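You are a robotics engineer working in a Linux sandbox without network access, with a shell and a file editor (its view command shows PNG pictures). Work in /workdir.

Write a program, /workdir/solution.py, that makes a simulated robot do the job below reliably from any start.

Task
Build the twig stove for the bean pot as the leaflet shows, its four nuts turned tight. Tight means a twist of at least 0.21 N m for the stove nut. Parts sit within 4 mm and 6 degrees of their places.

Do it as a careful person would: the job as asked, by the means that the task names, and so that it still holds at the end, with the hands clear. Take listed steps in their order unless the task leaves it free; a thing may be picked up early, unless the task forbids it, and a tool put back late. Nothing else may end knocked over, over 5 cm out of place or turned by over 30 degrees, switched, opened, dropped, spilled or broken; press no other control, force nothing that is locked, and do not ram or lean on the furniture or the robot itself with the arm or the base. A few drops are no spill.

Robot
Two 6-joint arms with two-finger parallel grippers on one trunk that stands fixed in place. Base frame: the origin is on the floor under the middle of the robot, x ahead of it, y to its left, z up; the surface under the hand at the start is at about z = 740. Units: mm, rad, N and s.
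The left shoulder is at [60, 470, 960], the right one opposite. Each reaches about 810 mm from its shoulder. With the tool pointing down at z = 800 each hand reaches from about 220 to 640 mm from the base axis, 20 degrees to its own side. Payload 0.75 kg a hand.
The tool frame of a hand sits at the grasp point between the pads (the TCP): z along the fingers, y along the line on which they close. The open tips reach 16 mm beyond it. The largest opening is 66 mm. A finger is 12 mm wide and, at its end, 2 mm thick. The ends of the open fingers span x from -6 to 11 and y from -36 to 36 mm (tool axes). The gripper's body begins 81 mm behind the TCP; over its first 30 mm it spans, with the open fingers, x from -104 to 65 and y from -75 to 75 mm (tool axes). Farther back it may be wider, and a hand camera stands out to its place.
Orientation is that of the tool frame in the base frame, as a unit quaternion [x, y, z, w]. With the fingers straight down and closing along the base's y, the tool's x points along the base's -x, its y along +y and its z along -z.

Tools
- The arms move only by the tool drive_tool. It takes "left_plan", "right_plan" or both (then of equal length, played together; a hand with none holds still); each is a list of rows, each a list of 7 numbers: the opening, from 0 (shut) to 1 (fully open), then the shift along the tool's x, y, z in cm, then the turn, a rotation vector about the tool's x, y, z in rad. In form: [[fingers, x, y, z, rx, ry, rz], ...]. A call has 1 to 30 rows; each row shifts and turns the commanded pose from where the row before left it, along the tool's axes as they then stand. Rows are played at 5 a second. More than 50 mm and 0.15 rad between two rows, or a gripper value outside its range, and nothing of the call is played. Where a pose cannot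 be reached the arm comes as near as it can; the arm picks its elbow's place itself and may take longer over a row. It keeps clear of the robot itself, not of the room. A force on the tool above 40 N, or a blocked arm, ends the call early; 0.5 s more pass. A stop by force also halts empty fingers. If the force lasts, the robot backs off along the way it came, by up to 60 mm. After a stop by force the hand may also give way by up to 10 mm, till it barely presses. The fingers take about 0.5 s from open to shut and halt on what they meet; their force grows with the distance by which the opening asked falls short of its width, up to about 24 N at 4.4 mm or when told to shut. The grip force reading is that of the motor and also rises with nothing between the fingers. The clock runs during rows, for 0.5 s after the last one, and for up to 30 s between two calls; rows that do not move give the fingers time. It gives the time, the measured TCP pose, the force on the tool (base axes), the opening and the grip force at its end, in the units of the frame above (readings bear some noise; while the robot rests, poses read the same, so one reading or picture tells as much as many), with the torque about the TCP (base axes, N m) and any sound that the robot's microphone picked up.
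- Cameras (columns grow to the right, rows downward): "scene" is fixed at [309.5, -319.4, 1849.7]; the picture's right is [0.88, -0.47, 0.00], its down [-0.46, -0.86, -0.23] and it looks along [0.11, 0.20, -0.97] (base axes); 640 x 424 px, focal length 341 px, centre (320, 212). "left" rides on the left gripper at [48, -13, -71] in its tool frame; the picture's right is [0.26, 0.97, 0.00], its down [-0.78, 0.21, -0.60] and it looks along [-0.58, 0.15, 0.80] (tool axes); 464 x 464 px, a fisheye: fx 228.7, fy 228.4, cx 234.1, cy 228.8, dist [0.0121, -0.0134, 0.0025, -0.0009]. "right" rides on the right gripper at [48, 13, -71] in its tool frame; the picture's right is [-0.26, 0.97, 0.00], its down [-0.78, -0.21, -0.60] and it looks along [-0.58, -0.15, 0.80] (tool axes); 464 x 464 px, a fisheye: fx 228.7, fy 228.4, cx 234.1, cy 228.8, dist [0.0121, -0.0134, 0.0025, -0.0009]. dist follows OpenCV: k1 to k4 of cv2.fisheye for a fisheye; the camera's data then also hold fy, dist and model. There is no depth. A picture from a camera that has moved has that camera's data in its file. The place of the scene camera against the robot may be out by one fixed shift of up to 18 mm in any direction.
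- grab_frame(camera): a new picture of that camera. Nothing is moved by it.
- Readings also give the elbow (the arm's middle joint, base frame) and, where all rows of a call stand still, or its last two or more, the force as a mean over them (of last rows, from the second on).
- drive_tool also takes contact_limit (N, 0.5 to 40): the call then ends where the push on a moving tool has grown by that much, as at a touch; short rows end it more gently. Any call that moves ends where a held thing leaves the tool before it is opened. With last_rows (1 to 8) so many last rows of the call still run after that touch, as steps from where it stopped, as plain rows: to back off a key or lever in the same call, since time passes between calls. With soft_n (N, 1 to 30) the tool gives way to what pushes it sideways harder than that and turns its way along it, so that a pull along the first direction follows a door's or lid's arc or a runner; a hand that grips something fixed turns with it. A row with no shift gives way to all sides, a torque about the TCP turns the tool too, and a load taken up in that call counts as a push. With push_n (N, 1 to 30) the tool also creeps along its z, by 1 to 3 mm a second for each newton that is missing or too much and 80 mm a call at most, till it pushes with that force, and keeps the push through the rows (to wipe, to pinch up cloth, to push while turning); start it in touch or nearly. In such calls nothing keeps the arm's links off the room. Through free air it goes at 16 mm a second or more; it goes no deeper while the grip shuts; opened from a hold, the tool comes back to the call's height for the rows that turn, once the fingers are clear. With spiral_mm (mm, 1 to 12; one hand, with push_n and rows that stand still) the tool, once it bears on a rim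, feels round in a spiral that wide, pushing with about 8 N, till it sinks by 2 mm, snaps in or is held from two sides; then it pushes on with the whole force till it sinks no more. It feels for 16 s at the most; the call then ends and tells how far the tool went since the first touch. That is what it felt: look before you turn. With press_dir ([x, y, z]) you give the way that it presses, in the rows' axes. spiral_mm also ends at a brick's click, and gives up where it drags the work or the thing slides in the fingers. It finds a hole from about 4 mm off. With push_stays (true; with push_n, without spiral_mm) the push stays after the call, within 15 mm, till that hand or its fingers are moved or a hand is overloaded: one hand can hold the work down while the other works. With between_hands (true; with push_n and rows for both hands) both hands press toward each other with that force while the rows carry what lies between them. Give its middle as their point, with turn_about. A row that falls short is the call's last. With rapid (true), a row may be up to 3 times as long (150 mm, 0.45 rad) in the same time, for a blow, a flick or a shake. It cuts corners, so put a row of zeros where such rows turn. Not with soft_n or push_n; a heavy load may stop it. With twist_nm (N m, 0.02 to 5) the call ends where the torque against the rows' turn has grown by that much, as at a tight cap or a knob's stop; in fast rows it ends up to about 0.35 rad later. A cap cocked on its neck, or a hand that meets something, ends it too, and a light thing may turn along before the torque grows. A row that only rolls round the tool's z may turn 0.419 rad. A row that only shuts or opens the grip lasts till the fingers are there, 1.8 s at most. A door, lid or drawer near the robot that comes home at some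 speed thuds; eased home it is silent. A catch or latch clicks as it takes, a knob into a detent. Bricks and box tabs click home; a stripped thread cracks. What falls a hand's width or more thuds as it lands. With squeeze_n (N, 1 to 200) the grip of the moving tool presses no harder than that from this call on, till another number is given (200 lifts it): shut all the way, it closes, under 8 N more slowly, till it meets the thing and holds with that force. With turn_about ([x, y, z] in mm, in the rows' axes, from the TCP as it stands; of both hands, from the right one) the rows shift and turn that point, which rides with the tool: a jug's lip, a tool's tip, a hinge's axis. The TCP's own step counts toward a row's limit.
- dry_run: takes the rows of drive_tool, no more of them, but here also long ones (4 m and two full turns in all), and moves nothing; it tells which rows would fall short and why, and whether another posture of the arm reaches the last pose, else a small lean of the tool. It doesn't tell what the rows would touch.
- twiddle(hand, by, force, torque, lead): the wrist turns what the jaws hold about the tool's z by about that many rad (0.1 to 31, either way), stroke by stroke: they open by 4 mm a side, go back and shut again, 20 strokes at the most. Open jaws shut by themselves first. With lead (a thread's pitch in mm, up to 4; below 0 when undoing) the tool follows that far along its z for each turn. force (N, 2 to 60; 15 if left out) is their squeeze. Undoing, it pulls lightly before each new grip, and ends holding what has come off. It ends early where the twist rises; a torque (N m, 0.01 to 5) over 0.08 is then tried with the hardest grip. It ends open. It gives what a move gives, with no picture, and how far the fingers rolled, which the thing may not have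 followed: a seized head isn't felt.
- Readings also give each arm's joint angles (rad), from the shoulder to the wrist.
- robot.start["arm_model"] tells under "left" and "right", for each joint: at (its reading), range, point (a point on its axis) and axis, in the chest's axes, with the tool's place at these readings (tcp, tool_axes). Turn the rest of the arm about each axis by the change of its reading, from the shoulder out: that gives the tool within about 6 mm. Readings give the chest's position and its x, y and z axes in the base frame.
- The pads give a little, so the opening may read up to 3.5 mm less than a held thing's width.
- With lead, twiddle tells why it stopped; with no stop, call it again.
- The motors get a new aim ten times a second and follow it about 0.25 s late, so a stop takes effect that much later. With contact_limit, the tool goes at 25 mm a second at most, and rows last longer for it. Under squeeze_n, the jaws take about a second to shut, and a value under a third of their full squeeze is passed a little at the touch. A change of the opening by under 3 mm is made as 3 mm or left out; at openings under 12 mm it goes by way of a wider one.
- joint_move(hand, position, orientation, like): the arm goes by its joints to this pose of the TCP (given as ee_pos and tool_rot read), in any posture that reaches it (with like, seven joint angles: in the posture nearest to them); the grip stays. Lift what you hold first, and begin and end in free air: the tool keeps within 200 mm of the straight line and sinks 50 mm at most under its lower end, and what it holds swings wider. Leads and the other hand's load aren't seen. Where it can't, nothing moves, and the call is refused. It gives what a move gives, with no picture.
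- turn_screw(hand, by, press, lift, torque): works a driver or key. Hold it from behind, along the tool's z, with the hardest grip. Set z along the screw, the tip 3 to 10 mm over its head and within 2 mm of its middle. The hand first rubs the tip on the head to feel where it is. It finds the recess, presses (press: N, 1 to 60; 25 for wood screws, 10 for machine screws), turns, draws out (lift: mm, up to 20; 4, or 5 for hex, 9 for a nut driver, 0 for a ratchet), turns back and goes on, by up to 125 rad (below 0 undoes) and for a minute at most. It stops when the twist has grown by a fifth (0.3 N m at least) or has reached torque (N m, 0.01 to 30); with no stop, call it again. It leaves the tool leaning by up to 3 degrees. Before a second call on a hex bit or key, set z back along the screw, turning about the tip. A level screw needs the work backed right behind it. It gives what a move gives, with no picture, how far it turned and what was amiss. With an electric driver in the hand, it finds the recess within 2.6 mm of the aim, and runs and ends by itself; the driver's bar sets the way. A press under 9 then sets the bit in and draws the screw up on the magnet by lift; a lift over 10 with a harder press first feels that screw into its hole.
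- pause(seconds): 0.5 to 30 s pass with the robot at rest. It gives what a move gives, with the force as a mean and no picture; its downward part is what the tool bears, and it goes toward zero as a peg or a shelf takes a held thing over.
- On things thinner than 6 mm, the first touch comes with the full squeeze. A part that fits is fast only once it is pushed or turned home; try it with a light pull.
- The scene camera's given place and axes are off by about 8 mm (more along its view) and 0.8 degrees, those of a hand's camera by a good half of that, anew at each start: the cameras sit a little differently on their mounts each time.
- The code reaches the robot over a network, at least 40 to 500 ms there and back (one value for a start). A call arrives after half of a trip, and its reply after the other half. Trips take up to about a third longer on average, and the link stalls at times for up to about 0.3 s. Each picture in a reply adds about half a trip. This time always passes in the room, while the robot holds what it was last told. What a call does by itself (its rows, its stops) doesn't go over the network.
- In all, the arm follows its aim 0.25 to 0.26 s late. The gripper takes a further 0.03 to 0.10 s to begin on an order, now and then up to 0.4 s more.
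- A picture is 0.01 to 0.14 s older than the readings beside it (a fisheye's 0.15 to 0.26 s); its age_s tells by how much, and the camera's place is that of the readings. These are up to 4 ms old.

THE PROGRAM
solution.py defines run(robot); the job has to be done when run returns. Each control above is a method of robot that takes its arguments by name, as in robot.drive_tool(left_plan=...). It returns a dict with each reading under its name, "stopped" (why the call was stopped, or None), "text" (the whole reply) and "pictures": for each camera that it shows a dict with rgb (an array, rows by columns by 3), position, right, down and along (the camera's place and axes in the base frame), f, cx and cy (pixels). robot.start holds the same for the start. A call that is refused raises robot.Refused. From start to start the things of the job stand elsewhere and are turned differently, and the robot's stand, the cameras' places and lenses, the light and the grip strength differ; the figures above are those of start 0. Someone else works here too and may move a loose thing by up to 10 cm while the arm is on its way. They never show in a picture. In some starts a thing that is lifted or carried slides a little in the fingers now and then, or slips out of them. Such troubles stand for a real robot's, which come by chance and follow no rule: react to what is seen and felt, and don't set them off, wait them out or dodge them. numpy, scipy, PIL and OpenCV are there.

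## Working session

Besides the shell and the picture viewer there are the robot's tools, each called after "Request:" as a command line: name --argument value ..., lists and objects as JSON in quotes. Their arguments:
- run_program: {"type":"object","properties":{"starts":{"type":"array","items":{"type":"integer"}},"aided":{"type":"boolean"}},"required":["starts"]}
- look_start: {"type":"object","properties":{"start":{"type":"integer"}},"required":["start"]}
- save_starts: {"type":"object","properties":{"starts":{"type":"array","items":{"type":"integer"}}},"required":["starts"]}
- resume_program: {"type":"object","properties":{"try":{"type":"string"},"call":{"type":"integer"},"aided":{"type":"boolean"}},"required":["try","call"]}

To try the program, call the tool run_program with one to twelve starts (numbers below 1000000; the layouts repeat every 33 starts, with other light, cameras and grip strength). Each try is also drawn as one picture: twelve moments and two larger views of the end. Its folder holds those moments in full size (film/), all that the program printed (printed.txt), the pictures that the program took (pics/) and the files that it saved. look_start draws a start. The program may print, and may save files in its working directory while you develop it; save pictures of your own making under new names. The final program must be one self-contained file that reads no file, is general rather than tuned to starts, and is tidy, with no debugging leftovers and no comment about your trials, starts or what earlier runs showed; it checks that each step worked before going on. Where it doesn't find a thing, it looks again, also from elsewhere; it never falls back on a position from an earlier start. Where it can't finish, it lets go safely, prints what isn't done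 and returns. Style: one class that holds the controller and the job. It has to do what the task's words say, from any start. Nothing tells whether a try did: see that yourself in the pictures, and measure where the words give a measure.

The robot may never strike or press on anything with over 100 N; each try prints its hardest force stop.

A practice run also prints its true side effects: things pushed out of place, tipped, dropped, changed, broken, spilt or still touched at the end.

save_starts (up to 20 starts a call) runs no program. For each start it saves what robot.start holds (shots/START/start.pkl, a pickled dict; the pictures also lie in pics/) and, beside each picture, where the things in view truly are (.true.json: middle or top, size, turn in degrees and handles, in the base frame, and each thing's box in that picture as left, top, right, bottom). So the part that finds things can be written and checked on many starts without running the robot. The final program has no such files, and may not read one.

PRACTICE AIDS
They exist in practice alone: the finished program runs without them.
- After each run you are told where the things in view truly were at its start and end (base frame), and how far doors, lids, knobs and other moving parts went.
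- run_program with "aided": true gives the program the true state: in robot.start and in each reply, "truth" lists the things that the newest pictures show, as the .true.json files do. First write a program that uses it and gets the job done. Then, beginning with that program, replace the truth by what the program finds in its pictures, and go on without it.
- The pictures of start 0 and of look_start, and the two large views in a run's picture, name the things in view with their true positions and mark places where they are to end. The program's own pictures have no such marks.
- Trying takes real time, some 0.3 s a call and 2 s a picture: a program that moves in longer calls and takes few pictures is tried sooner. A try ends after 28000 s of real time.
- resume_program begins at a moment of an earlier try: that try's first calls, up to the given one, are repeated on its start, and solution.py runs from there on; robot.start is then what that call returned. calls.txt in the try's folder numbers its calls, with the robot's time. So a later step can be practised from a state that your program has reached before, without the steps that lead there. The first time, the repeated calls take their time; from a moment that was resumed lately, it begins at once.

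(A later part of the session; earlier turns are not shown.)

```bash
cd /workdir/dev; cat src/a_head.py src/b_shape.py src/c_parts.py
```

```text
"""Builds the twig stove with two arms, guided by the hand cameras.

Lengths are in mm and angles in rad. A pose is a 4 x 4 matrix that takes points of a frame into
its parent's; a small change of pose is six numbers, a shift and a rotation vector.
"""
import itertools
from functools import cached_property

import cv2
import numpy as np
from scipy.linalg import block_diag
from scipy.optimize import linear_sum_assignment
from scipy.spatial.transform import Rotation

cv2.setNumThreads(1)

DEG = np.pi / 180
X, Y, Z = np.eye(3)
DOWN = np.diag([-1.0, 1, -1])


# ------------------------------------------------------------------------------------- poses

def pose(place=(0, 0, 0), turn=None):
    result = np.eye(4)
    result[:3, 3] = place
    if turn is not None:
        result[:3, :3] = turn
    return result


def poses(places, turns):
    result = np.tile(np.eye(4), (len(places), 1, 1))
    result[:, :3, 3], result[:, :3, :3] = places, turns
    return result


def rotation(vector):
    return cv2.Rodrigues(np.asarray(vector, float))[0]


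def rotation_vector(matrix):
    return Rotation.from_matrix(matrix[:3, :3]).as_rotvec()


def turned(vector):
    return pose(turn=rotation(vector))


def inverse(frame):
    return pose(-frame[:3, :3].T @ frame[:3, 3], frame[:3, :3].T)


def carry(frame, points):
    return np.asarray(points) @ frame[:3, :3].T + frame[:3, 3]


def carry_all(frames, points):
    return points @ frames[:, :3, :3].transpose(0, 2, 1) + frames[:, None, :3, 3]


def from_change(change):
    return pose(change[:3], rotation(change[3:]))


def to_change(frame):
    return np.r_[frame[:3, 3], rotation_vector(frame)]


def raised(frame, height, up=Z):
    return pose(height * up) @ frame


def upright(frame, height):
    """The frame set level at this height."""
    return pose((*frame[:2, 3], height), rotation(Z * np.arctan2(frame[1, 0], frame[0, 0])))


def spins(count):
    """So many evenly spread turns about the z axis."""
    return np.array([turned(Z * 2 * np.pi * index / count) for index in range(count)])


def grid(x0, x1, y0, y1, step):
    return np.array([(x, y, 0) for x in np.arange(x0, x1 + 1, step) for y in np.arange(y0, y1 + 1, step)], float)


def between(start, end, shares):
    """Poses on the straight way from one pose to another."""
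    twist = rotation_vector(end @ inverse(start))
    return np.array([pose(start[:3, 3] + share * (end - start)[:3, 3], rotation(share * twist) @ start[:3, :3])
                     for share in shares])


def norm(vectors):
    return np.linalg.norm(vectors, axis=-1)


def unit(vectors):
    return vectors / (norm(vectors)[..., None] + 1e-12)


def adjoint(frame):
    """Takes a small change of pose from a frame into its parent."""
    result = np.kron(np.eye(2), frame[:3, :3])
    result[:3, 3:] = np.cross(frame[:3, 3], frame[:3, :3].T).T
    return result


def doubt(shift, turn, about=None):
    """Covariance of a pose; shift (mm) and turn (degrees) are deviations in the frame `about`."""
    spread = np.diag(np.r_[np.ones(3) * shift, np.ones(3) * turn * DEG] ** 2)
    return spread if about is None else adjoint(about) @ spread @ adjoint(about).T
def show(frame): return (to_change(frame) / [1, 1, 1, DEG, DEG, DEG]).round(1) #DEV

# ------------------------------------------------------------------------------------ shapes

class Shape:
    """A solid of boxes (x0, x1, y0, y1, z0, z1) and rods (x, y, radius, z0, z1), less bores.

    Bores are given like rods. Rings (centre, axis, radius) are further outlines on its faces.
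    Between the two heights `rounded` it shows no edges; if `chamfered`, only its silhouette counts close by.
    """

    def __init__(self, boxes=(), rods=(), bores=(), rings=(), rounded=(0, 0), chamfered=False, step=2.5):
        boxes = np.sort(np.array(boxes, float).reshape(-1, 3, 2))
        self.low, self.high = boxes[..., 0], boxes[..., 1]
        self.rods = np.array(rods, float).reshape(-1, 5)
        self.bores = np.array(bores, float).reshape(-1, 5)
        self.rings, self.rounded, self.chamfered, self.step = rings, rounded, chamfered, step
        corners = [self.low, self.high]
        for x, y, radius, z0, z1 in self.rods:
            corners.append([[x - radius, y - radius, z0], [x + radius, y + radius, z1]])
        corners = np.vstack(corners)
        self.bounds = np.array([corners.min(0), corners.max(0)])
        self.middle = self.bounds.mean(0)
        self.radius = norm(self.bounds[1] - self.middle)

    @staticmethod
    def _rod_distance(points, rods):
        across = np.hypot(points[:, None, 0] - rods[:, 0], points[:, None, 1] - rods[:, 1]) - rods[:, 2]
        along = np.maximum(rods[:, 3] - points[:, None, 2], points[:, None, 2] - rods[:, 4])
        outside = np.hypot(np.maximum(across, 0), np.maximum(along, 0))
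        return (outside + np.minimum(np.maximum(across, along), 0)).min(1, initial=1e6)

    def distance(self, points):
        """Distance of each point from the surface, below zero inside."""
        beyond = np.maximum(self.low - points[:, None], points[:, None] - self.high)
        boxes = norm(np.maximum(beyond, 0)) + np.minimum(beyond.max(2), 0)
        solid = np.minimum(boxes.min(1, initial=1e6), self._rod_distance(points, self.rods))
        return np.maximum(solid, -self._rod_distance(points, self.bores))

    def _line(self, start, end):
        count = max(4, round(norm(end - start) / self.step))
        share = (np.arange(count)[:, None] + 0.5) / count
        return start + share * (end - start), np.tile((end - start) / count, (count, 1))

    def _circle(self, centre, axis, radius):
        count = max(12, round(2 * np.pi * radius / self.step))
        angle = np.arange(count)[:, None] * 2 * np.pi / count
        first = np.roll(axis, 1)
        outward = np.cos(angle) * first + np.sin(angle) * np.cross(axis, first)
        return centre + radius * outward, np.cross(axis, outward) * 2 * np.pi * radius / count, outward

    @cached_property
    def creases(self):
        """Points on the solid's edges, each with the short piece of edge that it stands for."""
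        pieces = []
        for low, high in zip(self.low, self.high):
            for axis, first, second in itertools.product(range(3), (0, 1), (0, 1)):
                start = np.where(np.roll([0, first, second], axis), high, low)
                end = np.where(np.roll([1, first, second], axis), high, low)
                points, runs = self._line(start, end)
                pieces.append((points, runs, np.tile(np.roll(Y, axis), (len(points), 1))))
        for x, y, radius, *heights in np.vstack([self.rods, self.bores]):
            pieces += [self._circle(np.array([x, y, z]), Z, radius) for z in heights]
        points, runs, first = (np.vstack(column) for column in zip(*pieces))
        second = np.cross(unit(runs), first)
        filled = sum(self.distance(points + a * first + b * second) < 0
                     for a, b in itertools.product((-0.2, 0.2), repeat=2))
        return points[filled % 2 == 1], runs[filled % 2 == 1]

    def outline(self, eye):
        """The edges, the rings that face this point, and the flanks of the rods as seen from it."""
        pieces = [self.creases] + [self._circle(centre, axis, radius)[:2] for centre, axis, radius in self.rings
                                   if abs(unit(eye - centre) @ axis) > 0.35]
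        for x, y, radius, z0, z1 in self.rods:
            away = np.hypot(eye[0] - x, eye[1] - y)
            if away > 1.2 * radius:
                for side in (-1, 1):
                    angle = np.arctan2(eye[1] - y, eye[0] - x) + side * np.arccos(radius / away)
                    foot = np.array([x + radius * np.cos(angle), y + radius * np.sin(angle), 0])
                    pieces.append(self._line(foot + z0 * Z, foot + z1 * Z))
        points, runs = (np.vstack(column) for column in zip(*pieces))
        sharp = (points[:, 2] <= self.rounded[0]) | (points[:, 2] >= self.rounded[1])
        if self.chamfered and norm(eye) < 165:
            sharp &= self.distance(points + unit(points - eye)) > -0.01
        return points[sharp], runs[sharp]

    @cached_property
    def balls(self):
        """Balls (x, y, z, radius) of no size along the edges, which stand for the solid on a move."""
        points = self.creases[0]
        points = points[np.unique(np.round(points / 7), axis=0, return_index=True)[1]]
        return np.c_[points, np.zeros(len(points))]

    @staticmethod
    def _through_circles(points, ways, rods):
        dx, dy = points[:, :1] - rods[:, 0], points[:, 1:2] - rods[:, 1]
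        square = ways[:, :1] ** 2 + ways[:, 1:2] ** 2
        nearest = -(dx * ways[:, :1] + dy * ways[:, 1:2]) / square
        half = np.sqrt(np.maximum(nearest ** 2 - (dx * dx + dy * dy - rods[:, 2] ** 2) / square, 0))
        return nearest - half, nearest + half

    @staticmethod
    def _through_slabs(points, ways, low, high):
        enter, leave = 0.0, np.inf
        for axis in range(points.shape[1]):
            first = (low[:, axis] - points[:, axis, None]) / ways[:, axis, None]
            second = (high[:, axis] - points[:, axis, None]) / ways[:, axis, None]
            enter = np.maximum(enter, np.minimum(first, second))
            leave = np.minimum(leave, np.maximum(first, second))
        return enter, leave

    def hides(self, points, eye, margin=-0.05):
        """Which points the solid, grown by the margin, hides from the eye."""
        ways = unit(eye - points) + 1e-9
        enter, leave = self._through_slabs(points, ways, self.bounds[:1] - margin, self.bounds[1:] + margin)
        hidden = (enter < leave)[:, 0]
        if not hidden.any():
            return hidden
        points, ways = points[hidden], ways[hidden]
        rods = self.rods + margin * np.array([0, 0, 1, -1, 1])
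        box_in, box_out = self._through_slabs(points, ways, self.low - margin, self.high + margin)
        end_in, end_out = self._through_slabs(points[:, 2:], ways[:, 2:], rods[:, 3:4], rods[:, 4:])
        rod_in, rod_out = self._through_circles(points, ways, rods)
        enter = np.hstack([box_in, np.maximum(end_in, rod_in)])
        leave = np.hstack([box_out, np.minimum(end_out, rod_out)])
        struck = (enter < leave) & (enter < norm(eye - points)[:, None])
        for bore in self.bores - margin * np.array([0, 0, 1, 0, 0]):
            bore_in, bore_out = self._through_circles(points, ways, bore[None])
            struck &= (enter < bore_in) | (leave > bore_out)
        hidden[hidden] = struck.any(1)
        return hidden


class Thing:
    """A shape at a pose. A part of the stove also has a kind."""

    def __init__(self, shape, frame, kind=None):
        self.shape, self.pose, self.kind, self.fitted = shape, frame, kind, False

    @property
    def middle(self):
        return carry(self.pose, self.shape.middle)


class Place:
    """Where a part can be put: a pose on the base, the top or the board.

    entry: the height over it at which the part begins to be guided
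    fall: the height over it at which the part is let go
    onward: the effort of getting the part from here to its seat
    """

    def __init__(self, host, frame, entry=0.0, fall=0.0, onward=np.inf):
        self.host, self.frame, self.entry, self.fall, self.onward = host, frame, entry, fall, onward

    @property
    def pose(self):
        return self.host.pose @ self.frame

    @property
    def up(self):
        return self.host.pose[:3, 2]

    def over(self, frames, height):
        return raised(frames, height, self.up)

    def bears_out(self, match):
        """Whether a match begun here shows a part that is here; one that has gone deep in can't be far off."""
        return match.share > 0.42 and match.surprise < 20 + self.entry / 2

    def has(self, part):
        """Whether the part sits here; a nut may still be up on its stud."""
        seen = inverse(self.pose) @ part.pose
        askew = min(norm(rotation_vector(seen @ fold)) for fold in part.kind.folds)
        return (norm(seen[:2, 3]) < 3.5 and -3.5 < seen[2, 3] < max(3.5, 1.2 * self.fall)
                and askew < (12 if part.kind.round else 4) * DEG)


def screened(points, eye, things):
    """Which of the points the things hide from the eye."""
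    hidden = np.zeros(len(points), bool)
    for thing in things:
        back = inverse(thing.pose)
        hidden |= thing.shape.hides(carry(back, points), carry(back, eye), 0.7)
    return hidden


def clearance(frames, balls, things, most=30.0):
    """For each frame, the least gap between the things and the balls that ride in that frame."""
    centres = carry_all(frames, balls[:, :3])
    radii = np.broadcast_to(balls[:, 3], centres.shape[:2])
    gaps = np.full(radii.shape, most)
    for thing in things:
        near = norm(centres - thing.middle) < thing.shape.radius + radii + gaps
        local = carry(inverse(thing.pose), centres[near])
        close = norm(local - np.clip(local, *thing.shape.bounds)) <= np.maximum(radii[near] + gaps[near], 0)
        near[near] = close
        gaps[near] = np.minimum(gaps[near], thing.shape.distance(local[close]) - radii[near])
    return gaps.min(1)


def gap_at(point, things):
    return min(thing.shape.distance(carry(inverse(thing.pose), [point]))[0] for thing in things)

# ------------------------------------------------------------------------------------- parts

def mirrored(boxes):
    """The boxes and their mirror images to the left and right."""
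    return [(x0, x1, side * y0, side * y1, z0, z1) for x0, x1, y0, y1, z0, z1 in boxes for side in SIDES]


def all_round(boxes):
    """The boxes and their copies on the other three sides of a square."""
    result = list(boxes)
    for _ in range(3):
        boxes = [(-y0, -y1, x0, x1, z0, z1) for x0, x1, y0, y1, z0, z1 in boxes]
        result += boxes
    return result


SIDES = (-1, 1)
TABLE, BOARD_TOP = 740.0, 752.0
STUDS = [(75 * x, 75 * y) for x in SIDES for y in SIDES]
BAR_PITCH = 13.33
FEET = [(x, 75 * side, 0) for x in (-122, 75) for side in SIDES]
REST_HOLES = [(61, 0), (0, 61), (-61, 0), (0, -61)]
VENTS = [((14.5 * index, 1.6 * side, 89), Y, 2.7) for index in range(-3, 4) for side in SIDES]

BRICK_RACKS, WALL_RACKS = (-130, -178, -226), (-273, -313, -353, -393)
STRIP_HOLES = (-135, -185, -235, -285, -339, -381)

SLAB_AND_STRIP = [(-160, 160, -425, 425, -12, 0), (-100, -70, -401, -115, 0, 16)]
BOARD = Shape(
    SLAB_AND_STRIP
    + [(30, 120, y + 2 * side, y + 6.5 * side, 0, 20) for y in WALL_RACKS for side in SIDES]
    + [(50, 110, y + 11 * side, y + 16 * side, 0, 18) for y in BRICK_RACKS for side in SIDES],
    bores=[(-85, y, 4.5, 0.3, 16) for y in STRIP_HOLES])
BASE = Shape(
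    [(-134.3, 87, -87.2, 87.2, 10.5, 20.1), (69.5, 72, -47, 47, 20, 30.2)]
    + mirrored([(-47, 47, 69.5, 72, 20, 30.2), (46, 72, 44.4, 47, 20, 30.2),
                (44.4, 47, 46, 72, 20, 30.2), (-47, -44.4, 46, 72, 20, 30.2)])
    + all_round([(46, 48.5, -48.5, 48.5, 20, 30.2), (68.2, 82, 68.2, 82, 20, 120)]
                + mirrored([(60.5, 75, 69.5, 72.6, 20, 119), (60.5, 75, 77.5, 80.5, 20, 119)])),
    [(x, y, 3, 120, 139) for x, y in STUDS] + [(-113.2, 21 * side, 9, 20, 33.8) for side in SIDES],
    [(-113.2, 21 * side, 4.5, 20.1, 33.8) for side in SIDES])
PAN = Shape([(-44, 44, -44, 44, 0, 2)] + all_round([(42, 44, -44, 44, 0, 22)]))
GRATE = Shape([(-44, 44, BAR_PITCH * index - 4, BAR_PITCH * index + 4, 8, 13.2) for index in range(-3, 4)]
              + [(33 * side, 44 * side, -44, 44, 8, 13.2) for side in SIDES] + [(-17.7, 17.7, -3.6, 3.6, 13, 29)]
              + all_round([(33, 40, 33, 40, 0, 8)]))
BRICK = Shape([(-43, 43, -9, 9, 0, 86)])
WALL = Shape([(-67, 67, -1.6, 1.6, 0, 99)], rings=VENTS)
FRONT = Shape([(-67, 67, -1.6, 1.6, 0, 31), (-67, 67, -1.6, 1.6, 79.3, 99)]
              + [(34 * side, 67 * side, -1.6, 1.6, 0, 99) for side in SIDES], rings=VENTS)
TOP = Shape([(-87, 87, -87, 87, 0, 3)], [(0, 0, 42.1, 3, 19)],
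            [(0, 0, 39, 0, 19)] + [(x, y, 4.5, 0, 3) for x, y in STUDS] + [(x, y, 4.8, 0, 3) for x, y in REST_HOLES])
NUT = Shape(rods=[(0, 0, 8, 0, 3.8), (0, 0, 13.8, 3.8, 15)], bores=[(0, 0, 3.7, 0, 15)], step=0.8)
REST = Shape(rods=[(0, 0, 3.6, 0, 13), (0, 0, 9.5, 13, 41), (0, 0, 7.2, 41, 45)], rounded=(40.9, 44.9), step=0.8)
BAR = Shape([(-28.7, 28.7, -5.9, 5.9, 23.8, 36)],
            [(21 * side, 0, *leg) for side in SIDES for leg in ((2.7, 0, 7), (3.4, 7, 23.8))],
            rounded=(6.9, 7.1), chamfered=True, step=1)
STOVE = Shape([(-135, 87, -87, 87, 0, 20), (-122, -104, -30, 30, 0, 34), (-89, 89, -89, 89, 0, 155)])
RACKED_BOXES = ([(37, 123, y - 9, y + 9, 0, 86) for y in BRICK_RACKS]
                + [(8, 142, y - 1.5, y + 1.5, 0, 99) for y in WALL_RACKS])
RACKED = Shape(RACKED_BOXES)
LAID_BOARD = Shape(SLAB_AND_STRIP + RACKED_BOXES + [(-27, 147, 241, 415, 10, 13)])
LEAFLET = Shape([(180 + 45 * step, 650, -40, 540, -12, 35 + 42 * step) for step in range(5)])
WALL_AND_SILL = Shape([(-300, 1000, -700, -615, 0, 1800), (-300, 1000, -700, -545, 1140, 1240)])
TABLE_TOP = Shape([(180, 1000, -900, 900, TABLE - 40, TABLE)])
STAND = Shape([(-200, 183, -650, 650, 700, 836)], [(60, 470 * side, 70, 836, 1000) for side in SIDES])
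GRIPPER = Shape([(-25, 25, -78, 78, -100, -72), (25, 68, -30, 30, -95, -64), (-112, 0, -27, 27, -135, -94),
                 (-30, 30, -30, 30, -235, -100)])
PINCH = np.array([4.0, 0, 11])


def at(x, y, z, heading=0):
    return pose((x, y, z), rotation(Z * heading * DEG))


class Kind:
    """What all parts of one sort have in common.

    folds: in how many turns about its z axis the part is the same; None if it is round
    seats: its places on the base; those of the nuts and the rests are on the top
    racks: the places on the board that are made for it
    leans: the turns (degrees) by which it may be tipped when it lies about
    poises: the leans (degrees) in which it may be laid down on the way
    pinches: where to take it, the best first: frames along whose y axis the fingers close, each with the width there
    tilts: by how many degrees the hand may lean, about the line on which the fingers close
    gape: the room to leave at each finger
    entry, fall: those of its seats
    weight: in N, where it is enough to make the arm sag
    """

    def __init__(self, name, shape, folds, seats, racks, leans, poises, pinches, tilts, gape, entry, fall=0, weight=0):
        self.name, self.shape, self.seats, self.racks = name, shape, seats, racks
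        self.gape, self.entry, self.fall, self.weight = gape, entry, fall, weight
        self.round, self.small = folds is None, shape.radius < 50
        self.folds = spins(folds or 20)
        self.stances = [stance for lean in [0 * X, *leans] for stance in self._stances(lean, 24 if self.small else 48)]
        self.poises = [stance for lean in poises for stance in self._stances(lean * X, 8 if self.small else 12)]
        self.grips, self.widths, self.strains = map(np.array, zip(*[
            (pinch @ pose(turn=rotation(Y * tilt * DEG) @ DOWN) @ pose(-PINCH), width, 0.2 * rank)
            for rank, group in enumerate(pinches) for pinch, width in group
            for tilt in sorted({side * tilt for tilt in tilts for side in SIDES})]))

    def squared(self, frame):
        """The same pose; a round part's is turned about its axis so that its y axis is level."""
        return frame @ turned(Z * np.arctan2(frame[2, 1], frame[2, 0])) if self.round else frame

    def flat(self, frame):
        """The pose, tipped about the part's middle so that it stands or lies flat."""
        up = frame[2, :3]
        axes = np.array([Z, unit(up * [1, 1, 0])]) if self.round else np.eye(3)
        nearest = max([*axes, *-axes], key=lambda axis: axis @ up)
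        return frame @ pose(self.shape.middle) @ turned(np.cross(nearest, up)) @ pose(-self.shape.middle)

    def _stances(self, lean, headings):
        """The part, tipped like this, with its middle over the origin and its foot on the ground, in all headings."""
        frame = turned(lean * DEG) @ pose(-self.shape.middle)
        frames = spins(headings) @ raised(frame, -carry(frame, self.shape.creases[0])[:, 2].min())
        return frames if norm(lean) % 180 else frames[:len(frames) // len(self.folds)]


ALL_TILTS = range(0, 151, 10)
PANS = Kind("ash pan", PAN, 4, [at(0, 0, 20)], [at(95, 165, 0)], [], [0],
            [[(at(x, 43, 17, heading), 2) for x in {off, -off} for heading in (0, 180)] for off in (0, 12, 24)],
            range(0, 49, 6), gape=10, entry=10.2, fall=1)
GRATES = Kind("fire grate", GRATE, 2, [at(0, 0, 34)], [at(-30, 165, 0)], [12 * X, 12 * Y], [0],
              [[(at(0, 0, 22.5), 7.2)], [(at(9 * side, 0, 22.5), 7.2) for side in SIDES], [(at(0, 0, 22.5, 90), 35.4)]],
              range(0, 49, 4), gape=11, entry=8)
BRICKS = Kind("fire brick", BRICK, 2, [at(59, 0, 20, 90), at(0, 59, 20), at(0, -59, 20)],
              [at(80, y, 0) for y in BRICK_RACKS], [90 * X], [0],
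              [[(at(x, 0, 74), 18) for x in {off, -off}] for off in (0, 14, 26)], range(0, 55, 6),
              gape=7, entry=10.2)
EDGE_PINCHES = [[(at(x, 0, 89), 2.6) for x in {off, -off}] for off in (0, 15, 30)]
WALLS = Kind("stove wall", WALL, 2, [at(75, 0, 20, 90), at(0, 75, 20), at(0, -75, 20)],
             [at(75, y, 0) for y in WALL_RACKS[1:]], [90 * X], [], EDGE_PINCHES, range(0, 55, 6),
             gape=8, entry=99, fall=3)
FRONTS = Kind("stove front", FRONT, 2, [at(-75, 0, 20, 90)], [at(75, WALL_RACKS[0], 0)], [90 * X], [],
              EDGE_PINCHES, range(0, 55, 6), gape=8, entry=99, fall=3)
TOPS = Kind("stove top", TOP, 4, [at(0, 0, 120)], [at(60, 328, 10)], [], [0],
            [[(at(0, 0, 0, around) @ at(0, 40.5, 11.5, heading), 3.3)
              for around in (0, 30, 60) for heading in (0, 180)]], range(0, 41, 8), gape=9, entry=19, weight=7)
NUTS = Kind("stove nut", NUT, None, [at(x, y, 3) for x, y in STUDS], [], [22 * X, 45 * X, 68 * X, 90 * X, 180 * X],
            [0, 90], [[(at(0, 0, 11), 27)]], ALL_TILTS, gape=9, entry=16, fall=8)
RESTS = Kind("pot rest", REST, None, [at(x, y, -10) for x, y in REST_HOLES],
             [at(-85, y, 3) for y in STRIP_HOLES[:4]], [70 * X, 90 * X, 180 * X], [90],
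             [[(at(0, 0, 33), 19)]], ALL_TILTS, gape=10, entry=13, fall=1)
BARS = Kind("twig bar", BAR, 2, [at(-113.2, 0, 20, 90)], [at(-85, np.mean(STRIP_HOLES[4:]), 0, 90)],
            [17 * Y, 65 * X, 90 * X, 115 * X, 180 * X], [90],
            [[(at(0, 0, 31), 11.8)] + [(at(0, 0, 30) @ turned(90 * side * DEG * X), 12.2) for side in SIDES],
             [(at(0, 0, 31, 90), 57.4)]], ALL_TILTS, gape=10, entry=13.8, fall=1)
BASE_HOLDS = [(at(-113.2, 21 * side, 28), 18, 18) for side in SIDES] + [(at(70.7, 10 * side, 27, 90), 2, 2.5) for side in SIDES]
BASE_GRIPS = [(np.array([pinch @ fold @ pose(turn=rotation(Y * tilt * DEG) @ DOWN) @ pose(-PINCH)
                         for fold in spins(folds) for tilt in range(-30, 31, 6)]), width) for pinch, folds, width in BASE_HOLDS]
STEPS = [PANS, GRATES, BRICKS, WALLS, FRONTS, TOPS, NUTS, RESTS, BARS]
```

```bash
cd /workdir/dev; cat src/h_plan.py src/g_robot.py
```

```text
    # ---- planning

    @staticmethod
    def effort(arm, tools, opening, lift, things):
        """How awkward each of these poses of the tool is, with the way up from it; infinite if it can't be had.

        Poses that leave the fingertips too little room are raised a little, in place.
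        """
        leeway = np.min([arm.leeway(arm.solve(raised(tools, height))) for height in (0, lift)], 0)
        balls = Hand(opening).balls(arm.sign)
        margins = np.outer(np.minimum(0.06 * (17 - balls[:, 2]), 7), (0, 0, 0, 1))
        gaps = np.full(len(tools), -10.0)
        reached = (leeway > -0.01) & (tools[:, 2, 2] < -0.25)
        gaps[reached] = clearance(tools[reached], balls + margins, things, 8.0)
        rises = np.where(gaps > -3.5, np.clip(2 - gaps, 0, 4.5), 0)
        tools[:, 2, 3] += rises
        gaps[rises > 0] = clearance(tools[rises > 0], balls + margins, things, 8.0)
        able = gaps > -6
        cramped = able & (gaps < 0.3)
        able[cramped] = clearance(tools[cramped], balls + 0.35 * margins, things, 8.0) > -1
        efforts = (40 * np.maximum(0.25 - leeway, 0) ** 2 + (10 - 100 * leeway) * (leeway < 0.07)
                   + 0.03 * (8 - gaps) ** 2 + 3 * cramped + 0.2 * rises + 2 * (1 + tools[:, 2, 2]) + 8 * tools[:, 2, 1] ** 2)
        return np.where(able, efforts, np.inf)

    def grip_efforts(self, part, frame, gape, lift, shunned, for_good=False):
        """The efforts and the tool's poses for the part at this pose, by arm, fold and grip.

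        Unless it is to stay there for good, the shoulder has to be strong enough to lift it.
        """
        kind, things = part.kind, self.things(part) + list(shunned)
        tools = np.array([kind.squared(frame) @ kind.folds[:, None] @ kind.grips] * 2)
        efforts = np.zeros(tools.shape[:3])
        for (side, arm), width in itertools.product(enumerate(self.arms), np.unique(kind.widths)):
            chosen = np.broadcast_to(kind.widths == width, efforts.shape[1:])
            some = tools[side, chosen]
            overload = np.maximum(arm.overload(arm.solve(some), kind.weight, frame[:3, 3]) + 0.07, 0)
            efforts[side, chosen] = (self.effort(arm, some, min(width + 2 * gape, 66), lift, things)
                                     + (10 if for_good else 600) * overload ** 2)
            tools[side, chosen] = some
        return efforts + kind.strains, tools

    def taking(self, part, *shunned):
        """The efforts and the tool's poses for taking the part from where it is."""
        return self.grip_efforts(part, part.pose, part.kind.gape, self.depth(part) + 15, shunned)

    def putting(self, part, place, *shunned):
        """The efforts of putting the part there, by arm and grip."""
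        frame, lift = raised(place.pose, place.fall), place.entry + 10 - place.fall
        return self.grip_efforts(part, frame, 5, lift, shunned, place.host is not self.board)[0].min(1)

    def depth(self, part):
        """How far the part has to be lifted to be clear of what is around it."""
        heights = np.arange(5, 125, 5)
        gaps = clearance(poses(np.outer(heights, Z), np.eye(3)) @ part.pose, part.shape.balls, self.things(part))
        return heights[np.argmax(gaps > 4.5)]

    def seats(self, kind):
        host = next(part for part in self.parts if part.kind is TOPS) if kind in (NUTS, RESTS) else self.base
        return [Place(host, frame, kind.entry, kind.fall, 0.0) for frame in kind.seats]

    def vacant(self, kind):
        fitted = [part for part in self.parts if part.kind is kind and part.fitted]
        return [seat for seat in self.seats(kind) if not any(map(seat.has, fitted))]

    def loose(self, *kinds):
        return [part for part in self.parts if part.kind in kinds and not part.fitted]

    def holder(self, part):
        return next((arm for arm in self.arms if arm.load is part), None)

    def free_spots(self, part, things):
        """Some poses on the board, in its frame, with room for the part and the fingers."""
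        spots = grid(-260, 160, -424, 424, 4)
        places = carry(self.board.pose, spots)
        empty = clearance(poses(places, np.eye(3)), np.array([(0, 0, 6, 0.0), (0, 0, 15, 0)]), things, 5.0) > 3
        borne = (np.abs(spots[:, :2]) + (44 if part.kind is GRATES else 24) <= BOARD.bounds[1, :2]).all(1)
        around, found = grid(-120, 120, -120, 120, 4), []
        for poise in part.kind.poises:
            local = carry(inverse(poise), around + carry(poise, part.shape.middle))
            needed = norm(local - np.clip(local, *part.shape.bounds)) < (16 if part.kind.small else 8)
            free = borne & (cv2.erode(np.uint8(empty).reshape(106, -1), np.uint8(needed).reshape(61, 61)).ravel() > 0)
            handy = [(250, 90, TABLE), (250, -90, TABLE), (400, -200, TABLE), (380, 200, TABLE), part.middle]
            chosen = {norm(places[free] - point).argmin() for point in handy if free.any()}
            found += [pose(spots[free][index]) @ poise for index in chosen]
        return found

    def parkings(self, part, *shunned):
        """The places where the part can be left for the other hand, or for another grip."""
        kind, things = part.kind, self.things(part) + list(shunned)
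        slots = self.seats(kind) + self.seats(FRONTS) * (kind is WALLS) if kind is self.step is not NUTS else []
        places = ([Place(self.board, rack, 0 if kind in (PANS, GRATES, TOPS) else 18) for rack in kind.racks]
                  + [Place(slot.host, slot.frame, kind.entry, kind.fall) for slot in slots]
                  + [Place(self.board, spot) for spot in self.free_spots(part, things)])
        others = [thing.middle for thing in things if thing.kind is kind or thing.kind is FRONTS]
        return [place for place in places if clearance(place.pose[None], part.shape.balls, things)[0] > -2
                and all(norm(other - carry(place.pose, part.shape.middle)) > 12 for other in others)]

    def relays(self, part, seat):
        """The seat and the parking places, with the effort of the rest of the way from each."""
        places = [seat] + self.parkings(part)
        efforts = np.array([self.putting(part, place).ravel() for place in places])
        links = (efforts[:, None] + efforts).min(2) + RELAY_EFFORT
        onward = np.array([place.onward for place in places])
        for _ in range(3):
            onward = np.minimum(onward, (links + onward).min(1))
        for place, effort in zip(places, onward):
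            place.onward = effort
        return places

    def next_pair(self, parts, seats):
        """The part to fit next and its seat, of like parts that are shared out among the seats at the least effort.

        The easiest goes first, unless another would be hemmed in later on.
        """
        for part, seat in itertools.product(parts, seats):
            if seat.has(part):
                return part, seat

        def joined(take, put):
            return min((take + put).min(), min(take.min(), 15) + min(put.min(), 15) + RELAY_EFFORT)

        def rank(pair):
            seat, part = seats[pair[0]], parts[pair[1]]
            others = [Thing(part.shape, other.pose) for other in seats if other is not seat]
            later = joined(self.taking(part, *others)[0].min(1), self.putting(part, seat, *others))
            return part is not self.in_work, 3 * efforts[pair] - 2 * later

        takes = [self.taking(part)[0].min(1) for part in parts]
        puts = [self.putting(parts[0], seat) for seat in seats]
        efforts = np.array([[joined(take, put) for take in takes] for put in puts])
        row, column = min(zip(*linear_sum_assignment(efforts)), key=rank)
        return parts[column], seats[row]

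    def first_move(self, part, places):
        """The effort, the arm, its pose and its grip's width for the best way by one of these places."""
        efforts, tools = self.taking(part)
        efforts = efforts + np.min([self.putting(part, place) + place.onward for place in places], 0)[:, None]
        efforts += self.setbacks * self.random.random((2, 1, efforts.shape[2]))
        side, fold, grip = np.unravel_index(efforts.argmin(), efforts.shape)
        return efforts.min(), self.arms[side], tools[side, fold, grip], part.kind.widths[grip]

# --------------------------------------------------------------------------------- the robot

VIEW_TURNS = np.array([rotation(lean * DEG * spin[:3, 0]) @ roll[:3, :3] @ DOWN
                       for lean, count in ((0, 1), (15, 8), (30, 8)) for spin in spins(count) for roll in spins(18)])
SURVEY = {"left": [(20, 30), (-60, 0), (80, 150), (60, 380), (-100, 420), (-140, 260), (-140, 90)],
          "right": [(20, -30), (-70, 0), (150, -130), (165, -290), (110, -430), (-80, -440), (-20, -260),
                    (-150, -300), (-150, -100)]}
RELAY_EFFORT = 3.0
TIGHT = 0.23


class Setback(Exception):
    """A step did not work out and has to be tried afresh."""


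class StoveBuilder:
    """The robot's controller and the job."""

    def __init__(self, robot):
        self.robot = robot
        self.left, self.right = self.arms = Arm("left"), Arm("right")
        self.fixtures = [Thing(TABLE_TOP, pose()), Thing(STAND, pose())]
        self.board = self.base = None
        self.parts = []
        self.step = self.in_work = None
        self.setbacks = 0
        self.random = np.random.default_rng(0)
        self.read(robot.start)
        for arm in self.arms:
            if "pictures" not in robot.start or arm.side not in robot.start["pictures"]: break #DEV
            self.find_mount(arm)

    def things(self, *but):
        """All that is known to stand about, but for these things and for what the hands hold."""
        left_out = [*but, self.left.load, self.right.load]
        return [thing for thing in self.fixtures + self.parts if thing not in left_out]

    def other(self, arm):
        return self.left if arm is self.right else self.right

    # ---- moving

    def read(self, reply):
        for arm in self.arms:
            arm.read(reply)
        return reply

    def swing(self, arm, joints):
        """Moves by the joints, after which the arm's command is known exactly."""
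        arm.command, = arm.commands([joints])
        tool = arm.links(arm.command)[-1]
        self.read(self.robot.joint_move(
            hand=arm.side, position=tool[:3, 3].tolist(), orientation=Rotation.from_matrix(tool[:3, :3]).as_quat().tolist(),
            like=np.insert(arm.command * arm.signs, 2, 0).tolist()))

    def play(self, arm, path, rest=0, **options):
        """Takes the joints along a path, one point of it a row, and adds `rest` rows that stand still.

        Tells whether the move was ended by a twist that the options set as its limit.
        """
        whole = [arm.command]
        for command in arm.commands(list(path) + [path[-1]] * rest):
            size = norm(arm.row(whole[-1], command).reshape(2, 3) / [[4.8], [0.145]]).max()
            whole += list(np.linspace(whole[-1], command, 2 + int(size / (3 if "rapid" in options else 1)))[1:])
        for first in range(0, len(whole) - 1, 30):
            commands = whole[first:first + 31]
            rows = [[float(arm.opening / 66), *arm.row(*pair).tolist()] for pair in zip(commands, commands[1:])]
            reply = self.robot.drive_tool(**{f"{arm.side}_plan": rows}, **options)
            arm.command = commands[-1]
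            self.read(reply)
            if reply["stopped"] or "out of reach" in reply["text"]:
                arm.target, arm.command = arm.joints, arm.joints + arm.sag(arm.joints) + arm.lead
                if "torque grew" in reply["text"]:
                    return True
                raise Setback(reply["stopped"] or "a pose was out of reach")
        return False

    @staticmethod
    def pace(arm, corners, stride):
        """Joint readings along a path with these corners, up to `stride` mm apart, with gentle ends."""
        fine = np.vstack([np.linspace(a, b, 8, endpoint=False) for a, b in zip(corners, corners[1:])] + [corners[-1]])
        tools = np.array([arm.links(joints)[-1] for joints in fine])
        shifts = norm(np.diff(tools[:, :3, 3], axis=0))
        turns = norm(np.diff(tools[:, :3, :3], axis=0).reshape(-1, 9)) / 2 ** 0.5
        lengths = np.r_[0, np.cumsum(np.max([shifts, 350 * turns, 200 * np.abs(np.diff(fine, axis=0)).max(1)], 0) + 1e-9)]
        count = int(np.ceil(lengths[-1] / stride))
        steps = np.r_[0.3, 0.7, np.ones(count - 1), 0.7, 0.3] if count > 1 else np.ones(1)
        marks = np.cumsum(steps) / steps.sum() * lengths[-1]
        return np.array([np.interp(marks, lengths, column) for column in fine.T]).T

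    def slide(self, arm, goal, stride=12, rest=0, **options):
        """Moves the tool along a straight line."""
        corners = arm.solve(between(arm.tool_at(arm.target), arm.leaned(pose(arm.trim) @ goal), np.linspace(0, 1, 6)))
        if (arm.leeway(corners[1:]) < -0.08).any():
            raise Setback("a straight move would leave the arm's reach")
        self.play(arm, self.pace(arm, corners, stride), rest, **options)

    def settle(self, arm, goal, point, within, stride=6, tries=4):
        """Slides to the goal, and trims the way till the given point of the tool is within so much of its place."""
        for count in range(tries):
            self.slide(arm, goal, stride)
            miss = carry(goal, point) - carry(arm.tool, point)
            self.note('settle', miss) #DEV
            if miss[2] < -4 and arm.force[2] > 18:
                raise Setback("the hand has met something")
            if norm(miss / within) < 1:
                break
            arm.trim = np.clip(arm.trim + 0.6 * miss, -9, 9)

    def set_fingers(self, arm, opening, **options):
        arm.opening = opening
        self.play(arm, [arm.target], **options)

    def route(self, arm, goal, things):
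        """The legs up, across and down of the lowest clear way to these joint readings; it may bend toward the robot."""
        balls = arm.balls()
        lowest = min(arm.tool[2, 3], arm.tool_at(goal)[2, 3])
        ways = itertools.product(np.arange(lowest, max(lowest + 1, 1100), 20), (0, 60, 130))
        ends = arm.tools_at([arm.rise(joints, 1000)[-1] for joints in (arm.target, goal)])
        room = min(14, clearance(ends, balls, things).min() - 2)
        for height, detour in sorted(ways, key=sum):
            up, down = arm.rise(arm.target, height), arm.rise(goal, height)[::-1]
            midway = (up[-1] + down[0]) / 2
            if detour:
                midway = np.clip(arm.solve(pose(-detour * X) @ arm.tool_at(midway)), arm.LOW + 0.04, arm.HIGH - 0.04)
            across = [up[-1], midway, down[0]]
            if clearance(arm.tools_at(self.pace(arm, across, 15)), balls, things).min() > room:
                return up, across, down
        raise Setback("there is no clear way for the hand")

    def travel(self, arm, tool, opening=None, rest=1):
        """Takes the tool to a pose over the top of everything; the other arm makes way."""
        if tool is not arm.home:
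            self.park(self.other(arm))
        arm.opening = arm.opening if opening is None else opening
        legs = self.route(arm, arm.solve(arm.leaned(tool)), self.things())
        path = np.vstack([self.pace(arm, leg, stride) for leg, stride in zip(legs, (30, 42, 25)) if len(leg) > 1])
        arm.parked, arm.trim = False, np.zeros(3)
        self.play(arm, path, rest)

    def park(self, arm):
        if not arm.parked:
            self.travel(arm, arm.home, rest=0)
            arm.parked = True

    # ---- seeing

    def grab(self, camera):
        return Picture(self.robot.grab_frame(camera=camera)["pictures"][camera])

    def look(self, arm):
        """A new picture from the arm's camera, with its fingers masked."""
        picture = self.grab(arm.side)
        picture.arm, picture.joints, picture.frame = arm, arm.joints, arm.tool @ arm.mount
        for piece in Hand(arm.width).pieces():
            picture.cover(carry(inverse(arm.mount), piece))
        self.keep(picture) #DEV
        return picture

    def viewpoint(self, arm, target, distance, slant, screens, obstacles, shunned=(), floor=0):
        """The cost and the tool's pose of the best view of the target, at about this distance and slant.

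        The view is to be from another side than the shunned points.
        """
        turns = np.tile(VIEW_TURNS, (4, 1, 1))
        stretch = np.repeat([1, 1.25, 1.6, 2.2], len(VIEW_TURNS))
        sights = turns @ arm.mount[:3, :3] @ unit(Z - 0.38 * Y)
        eyes = target - distance * stretch[:, None] * sights
        tools = poses(eyes - turns @ arm.mount[:3, 3], turns)
        joints = arm.solve(tools)
        costs = (4 * stretch + 4 * np.abs(np.arccos(-sights[:, 2]) - slant) + 0.4 * norm(joints - arm.joints)
                 + 10 * screened(eyes, target, screens) + self.random.random(len(eyes)))
        for point in shunned:
            costs += 4 * np.exp(-(norm(sights - unit(target - point)) / 0.5) ** 2)
        order = np.argsort(costs)
        order = order[(arm.leeway(joints[order]) > 0.1) & (tools[order, 2, 3] > floor)]
        for some in np.array_split(order, len(order) // 40 + 1):
            free = some[clearance(tools[some], arm.balls(), obstacles) > 24]
            if len(free):
                return costs[free[0]], tools[free[0]]
        return np.inf, None

    def find_mount(self, arm):
        """Learns where the camera sits from how it shows the open fingers."""
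        picture = Picture(self.robot.start["pictures"][arm.side])
        picture.frame = pose()
        match = Fit([picture], Hand(arm.width), inverse(arm.mount), doubt(4.5, 0.3, arm.mount)).best(8)
        arm.mount = inverse(match.pose)

    def overview(self):
        """Finds the board and the base roughly with the scene camera; the arms move if they hide them."""
        for waist in (0.0, 0.5, 0.9, 0.25):
            for arm in self.arms[::-1]:
                self.swing(arm, arm.solve(arm.home) + waist * arm.sign * np.eye(6)[0])
            scene, robot = self.grab("scene"), self.fixtures + self.left.bulk() + self.right.bulk()
            stances = [pose(Z * BOARD_TOP, rotation(Z * angle * DEG)) for angle in range(-10, 11, 2)]
            guesses = scan([scene], LAID_BOARD, stances, grid(280, 620, -300, 200, 6), most=300)[:3]
            board = max((Fit([scene], LAID_BOARD, guess, doubt(5, (0.3, 0.3, 1.5)), robot[1:]).best()
                         for _, guess in guesses), key=merit)
            guesses = scan([scene], BASE, spins(72), carry(board.pose, grid(-130, 200, -200, 200, 6)), most=200)[:6]
            base = max((Fit([scene], BASE, guess, doubt(4, (1, 1, 3)), robot[1:]).best(2)
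                        for _, guess in guesses), key=merit)
            in_view = base.length * norm(scene.eye - base.pose[:3, 3]) / scene.focal[0]
            self.note('overview', board.share, base.share, in_view) #DEV
            if min(board.share, base.share) > 0.5 and in_view > 1500:
                level = upright(board.pose, BOARD_TOP)
                self.board = Thing(BOARD, level)
                self.base = Thing(BASE, upright(level @ inverse(board.pose) @ base.pose, BOARD_TOP))
                return
        raise Setback("the board and the base were not found")

    def survey(self):
        """Pictures of all of the board and of the table around it."""
        pictures = []
        for arm in self.arms:
            taken = []
            for x, y in SURVEY[arm.side]:
                target = carry(self.board.pose, (x, y, 15))
                _, tool = self.viewpoint(arm, target, 255, 15 * DEG, [], self.things(), [each.eye for each in taken], 940)
                if tool is not None:
                    self.travel(arm, tool, 66)
                    taken.append(self.look(arm))
            self.park(arm)
            pictures += taken
        return pictures

    def calibrate(self, pictures):
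        """Learns the arms' errors, and the poses of the base and the board."""
        marks = [self.base, self.board, Thing(TOP, self.board.pose @ pose((60, 328, 10)))]
        spreads = [doubt(4, (1.5, 2, 1)), doubt(0.4, 0.1), doubt((3, 3, 0.4), (0.1, 0.1, 1))]
        calibration = Calibration(self.arms, marks, spreads, doubt((15, 15, 0), (0, 0, 1), self.board.pose))

        def seek(picture, mark):
            return picture, mark, calibration.seek(picture, mark, marks + [Thing(RACKED, self.board.pose)])

        for arm in self.arms:
            own = [picture for picture in pictures if picture.arm is arm]
            first = max((seek(picture, self.base) for picture in own[:3]), key=lambda sighting: sighting[2].merit)
            calibration.learn(*first)
            for picture, mark in itertools.product(own, marks):
                if (picture, mark) != first[:2]:
                    calibration.learn(*seek(picture, mark))
        for picture in pictures:
            picture.frame = picture.arm.tool_at(picture.joints) @ picture.arm.mount
        self.say('calibrated', len(calibration.misses), np.sort(calibration.misses)[-3:].astype(int)) #DEV

    def get_bearings(self):
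        """Learns where the cameras, the arms and all things of the job are."""
        self.fixtures, self.parts = self.fixtures[:2], []
        self.overview()
        leaflet = Thing(LEAFLET, self.board.pose @ pose((-15, -15, 0)))
        aside = min(self.board.pose[1, 3], -18)
        self.right.elbow_room = 20 - aside
        self.fixtures += [self.board, self.base, leaflet, Thing(WALL_AND_SILL, pose(Y * aside))]
        pictures = self.survey()
        self.checkpoint('surveyed') #DEV
        self.calibrate(pictures)
        leaflet.pose = self.board.pose
        self.search([kind for kind in STEPS for _ in kind.seats], pictures, 2)
```

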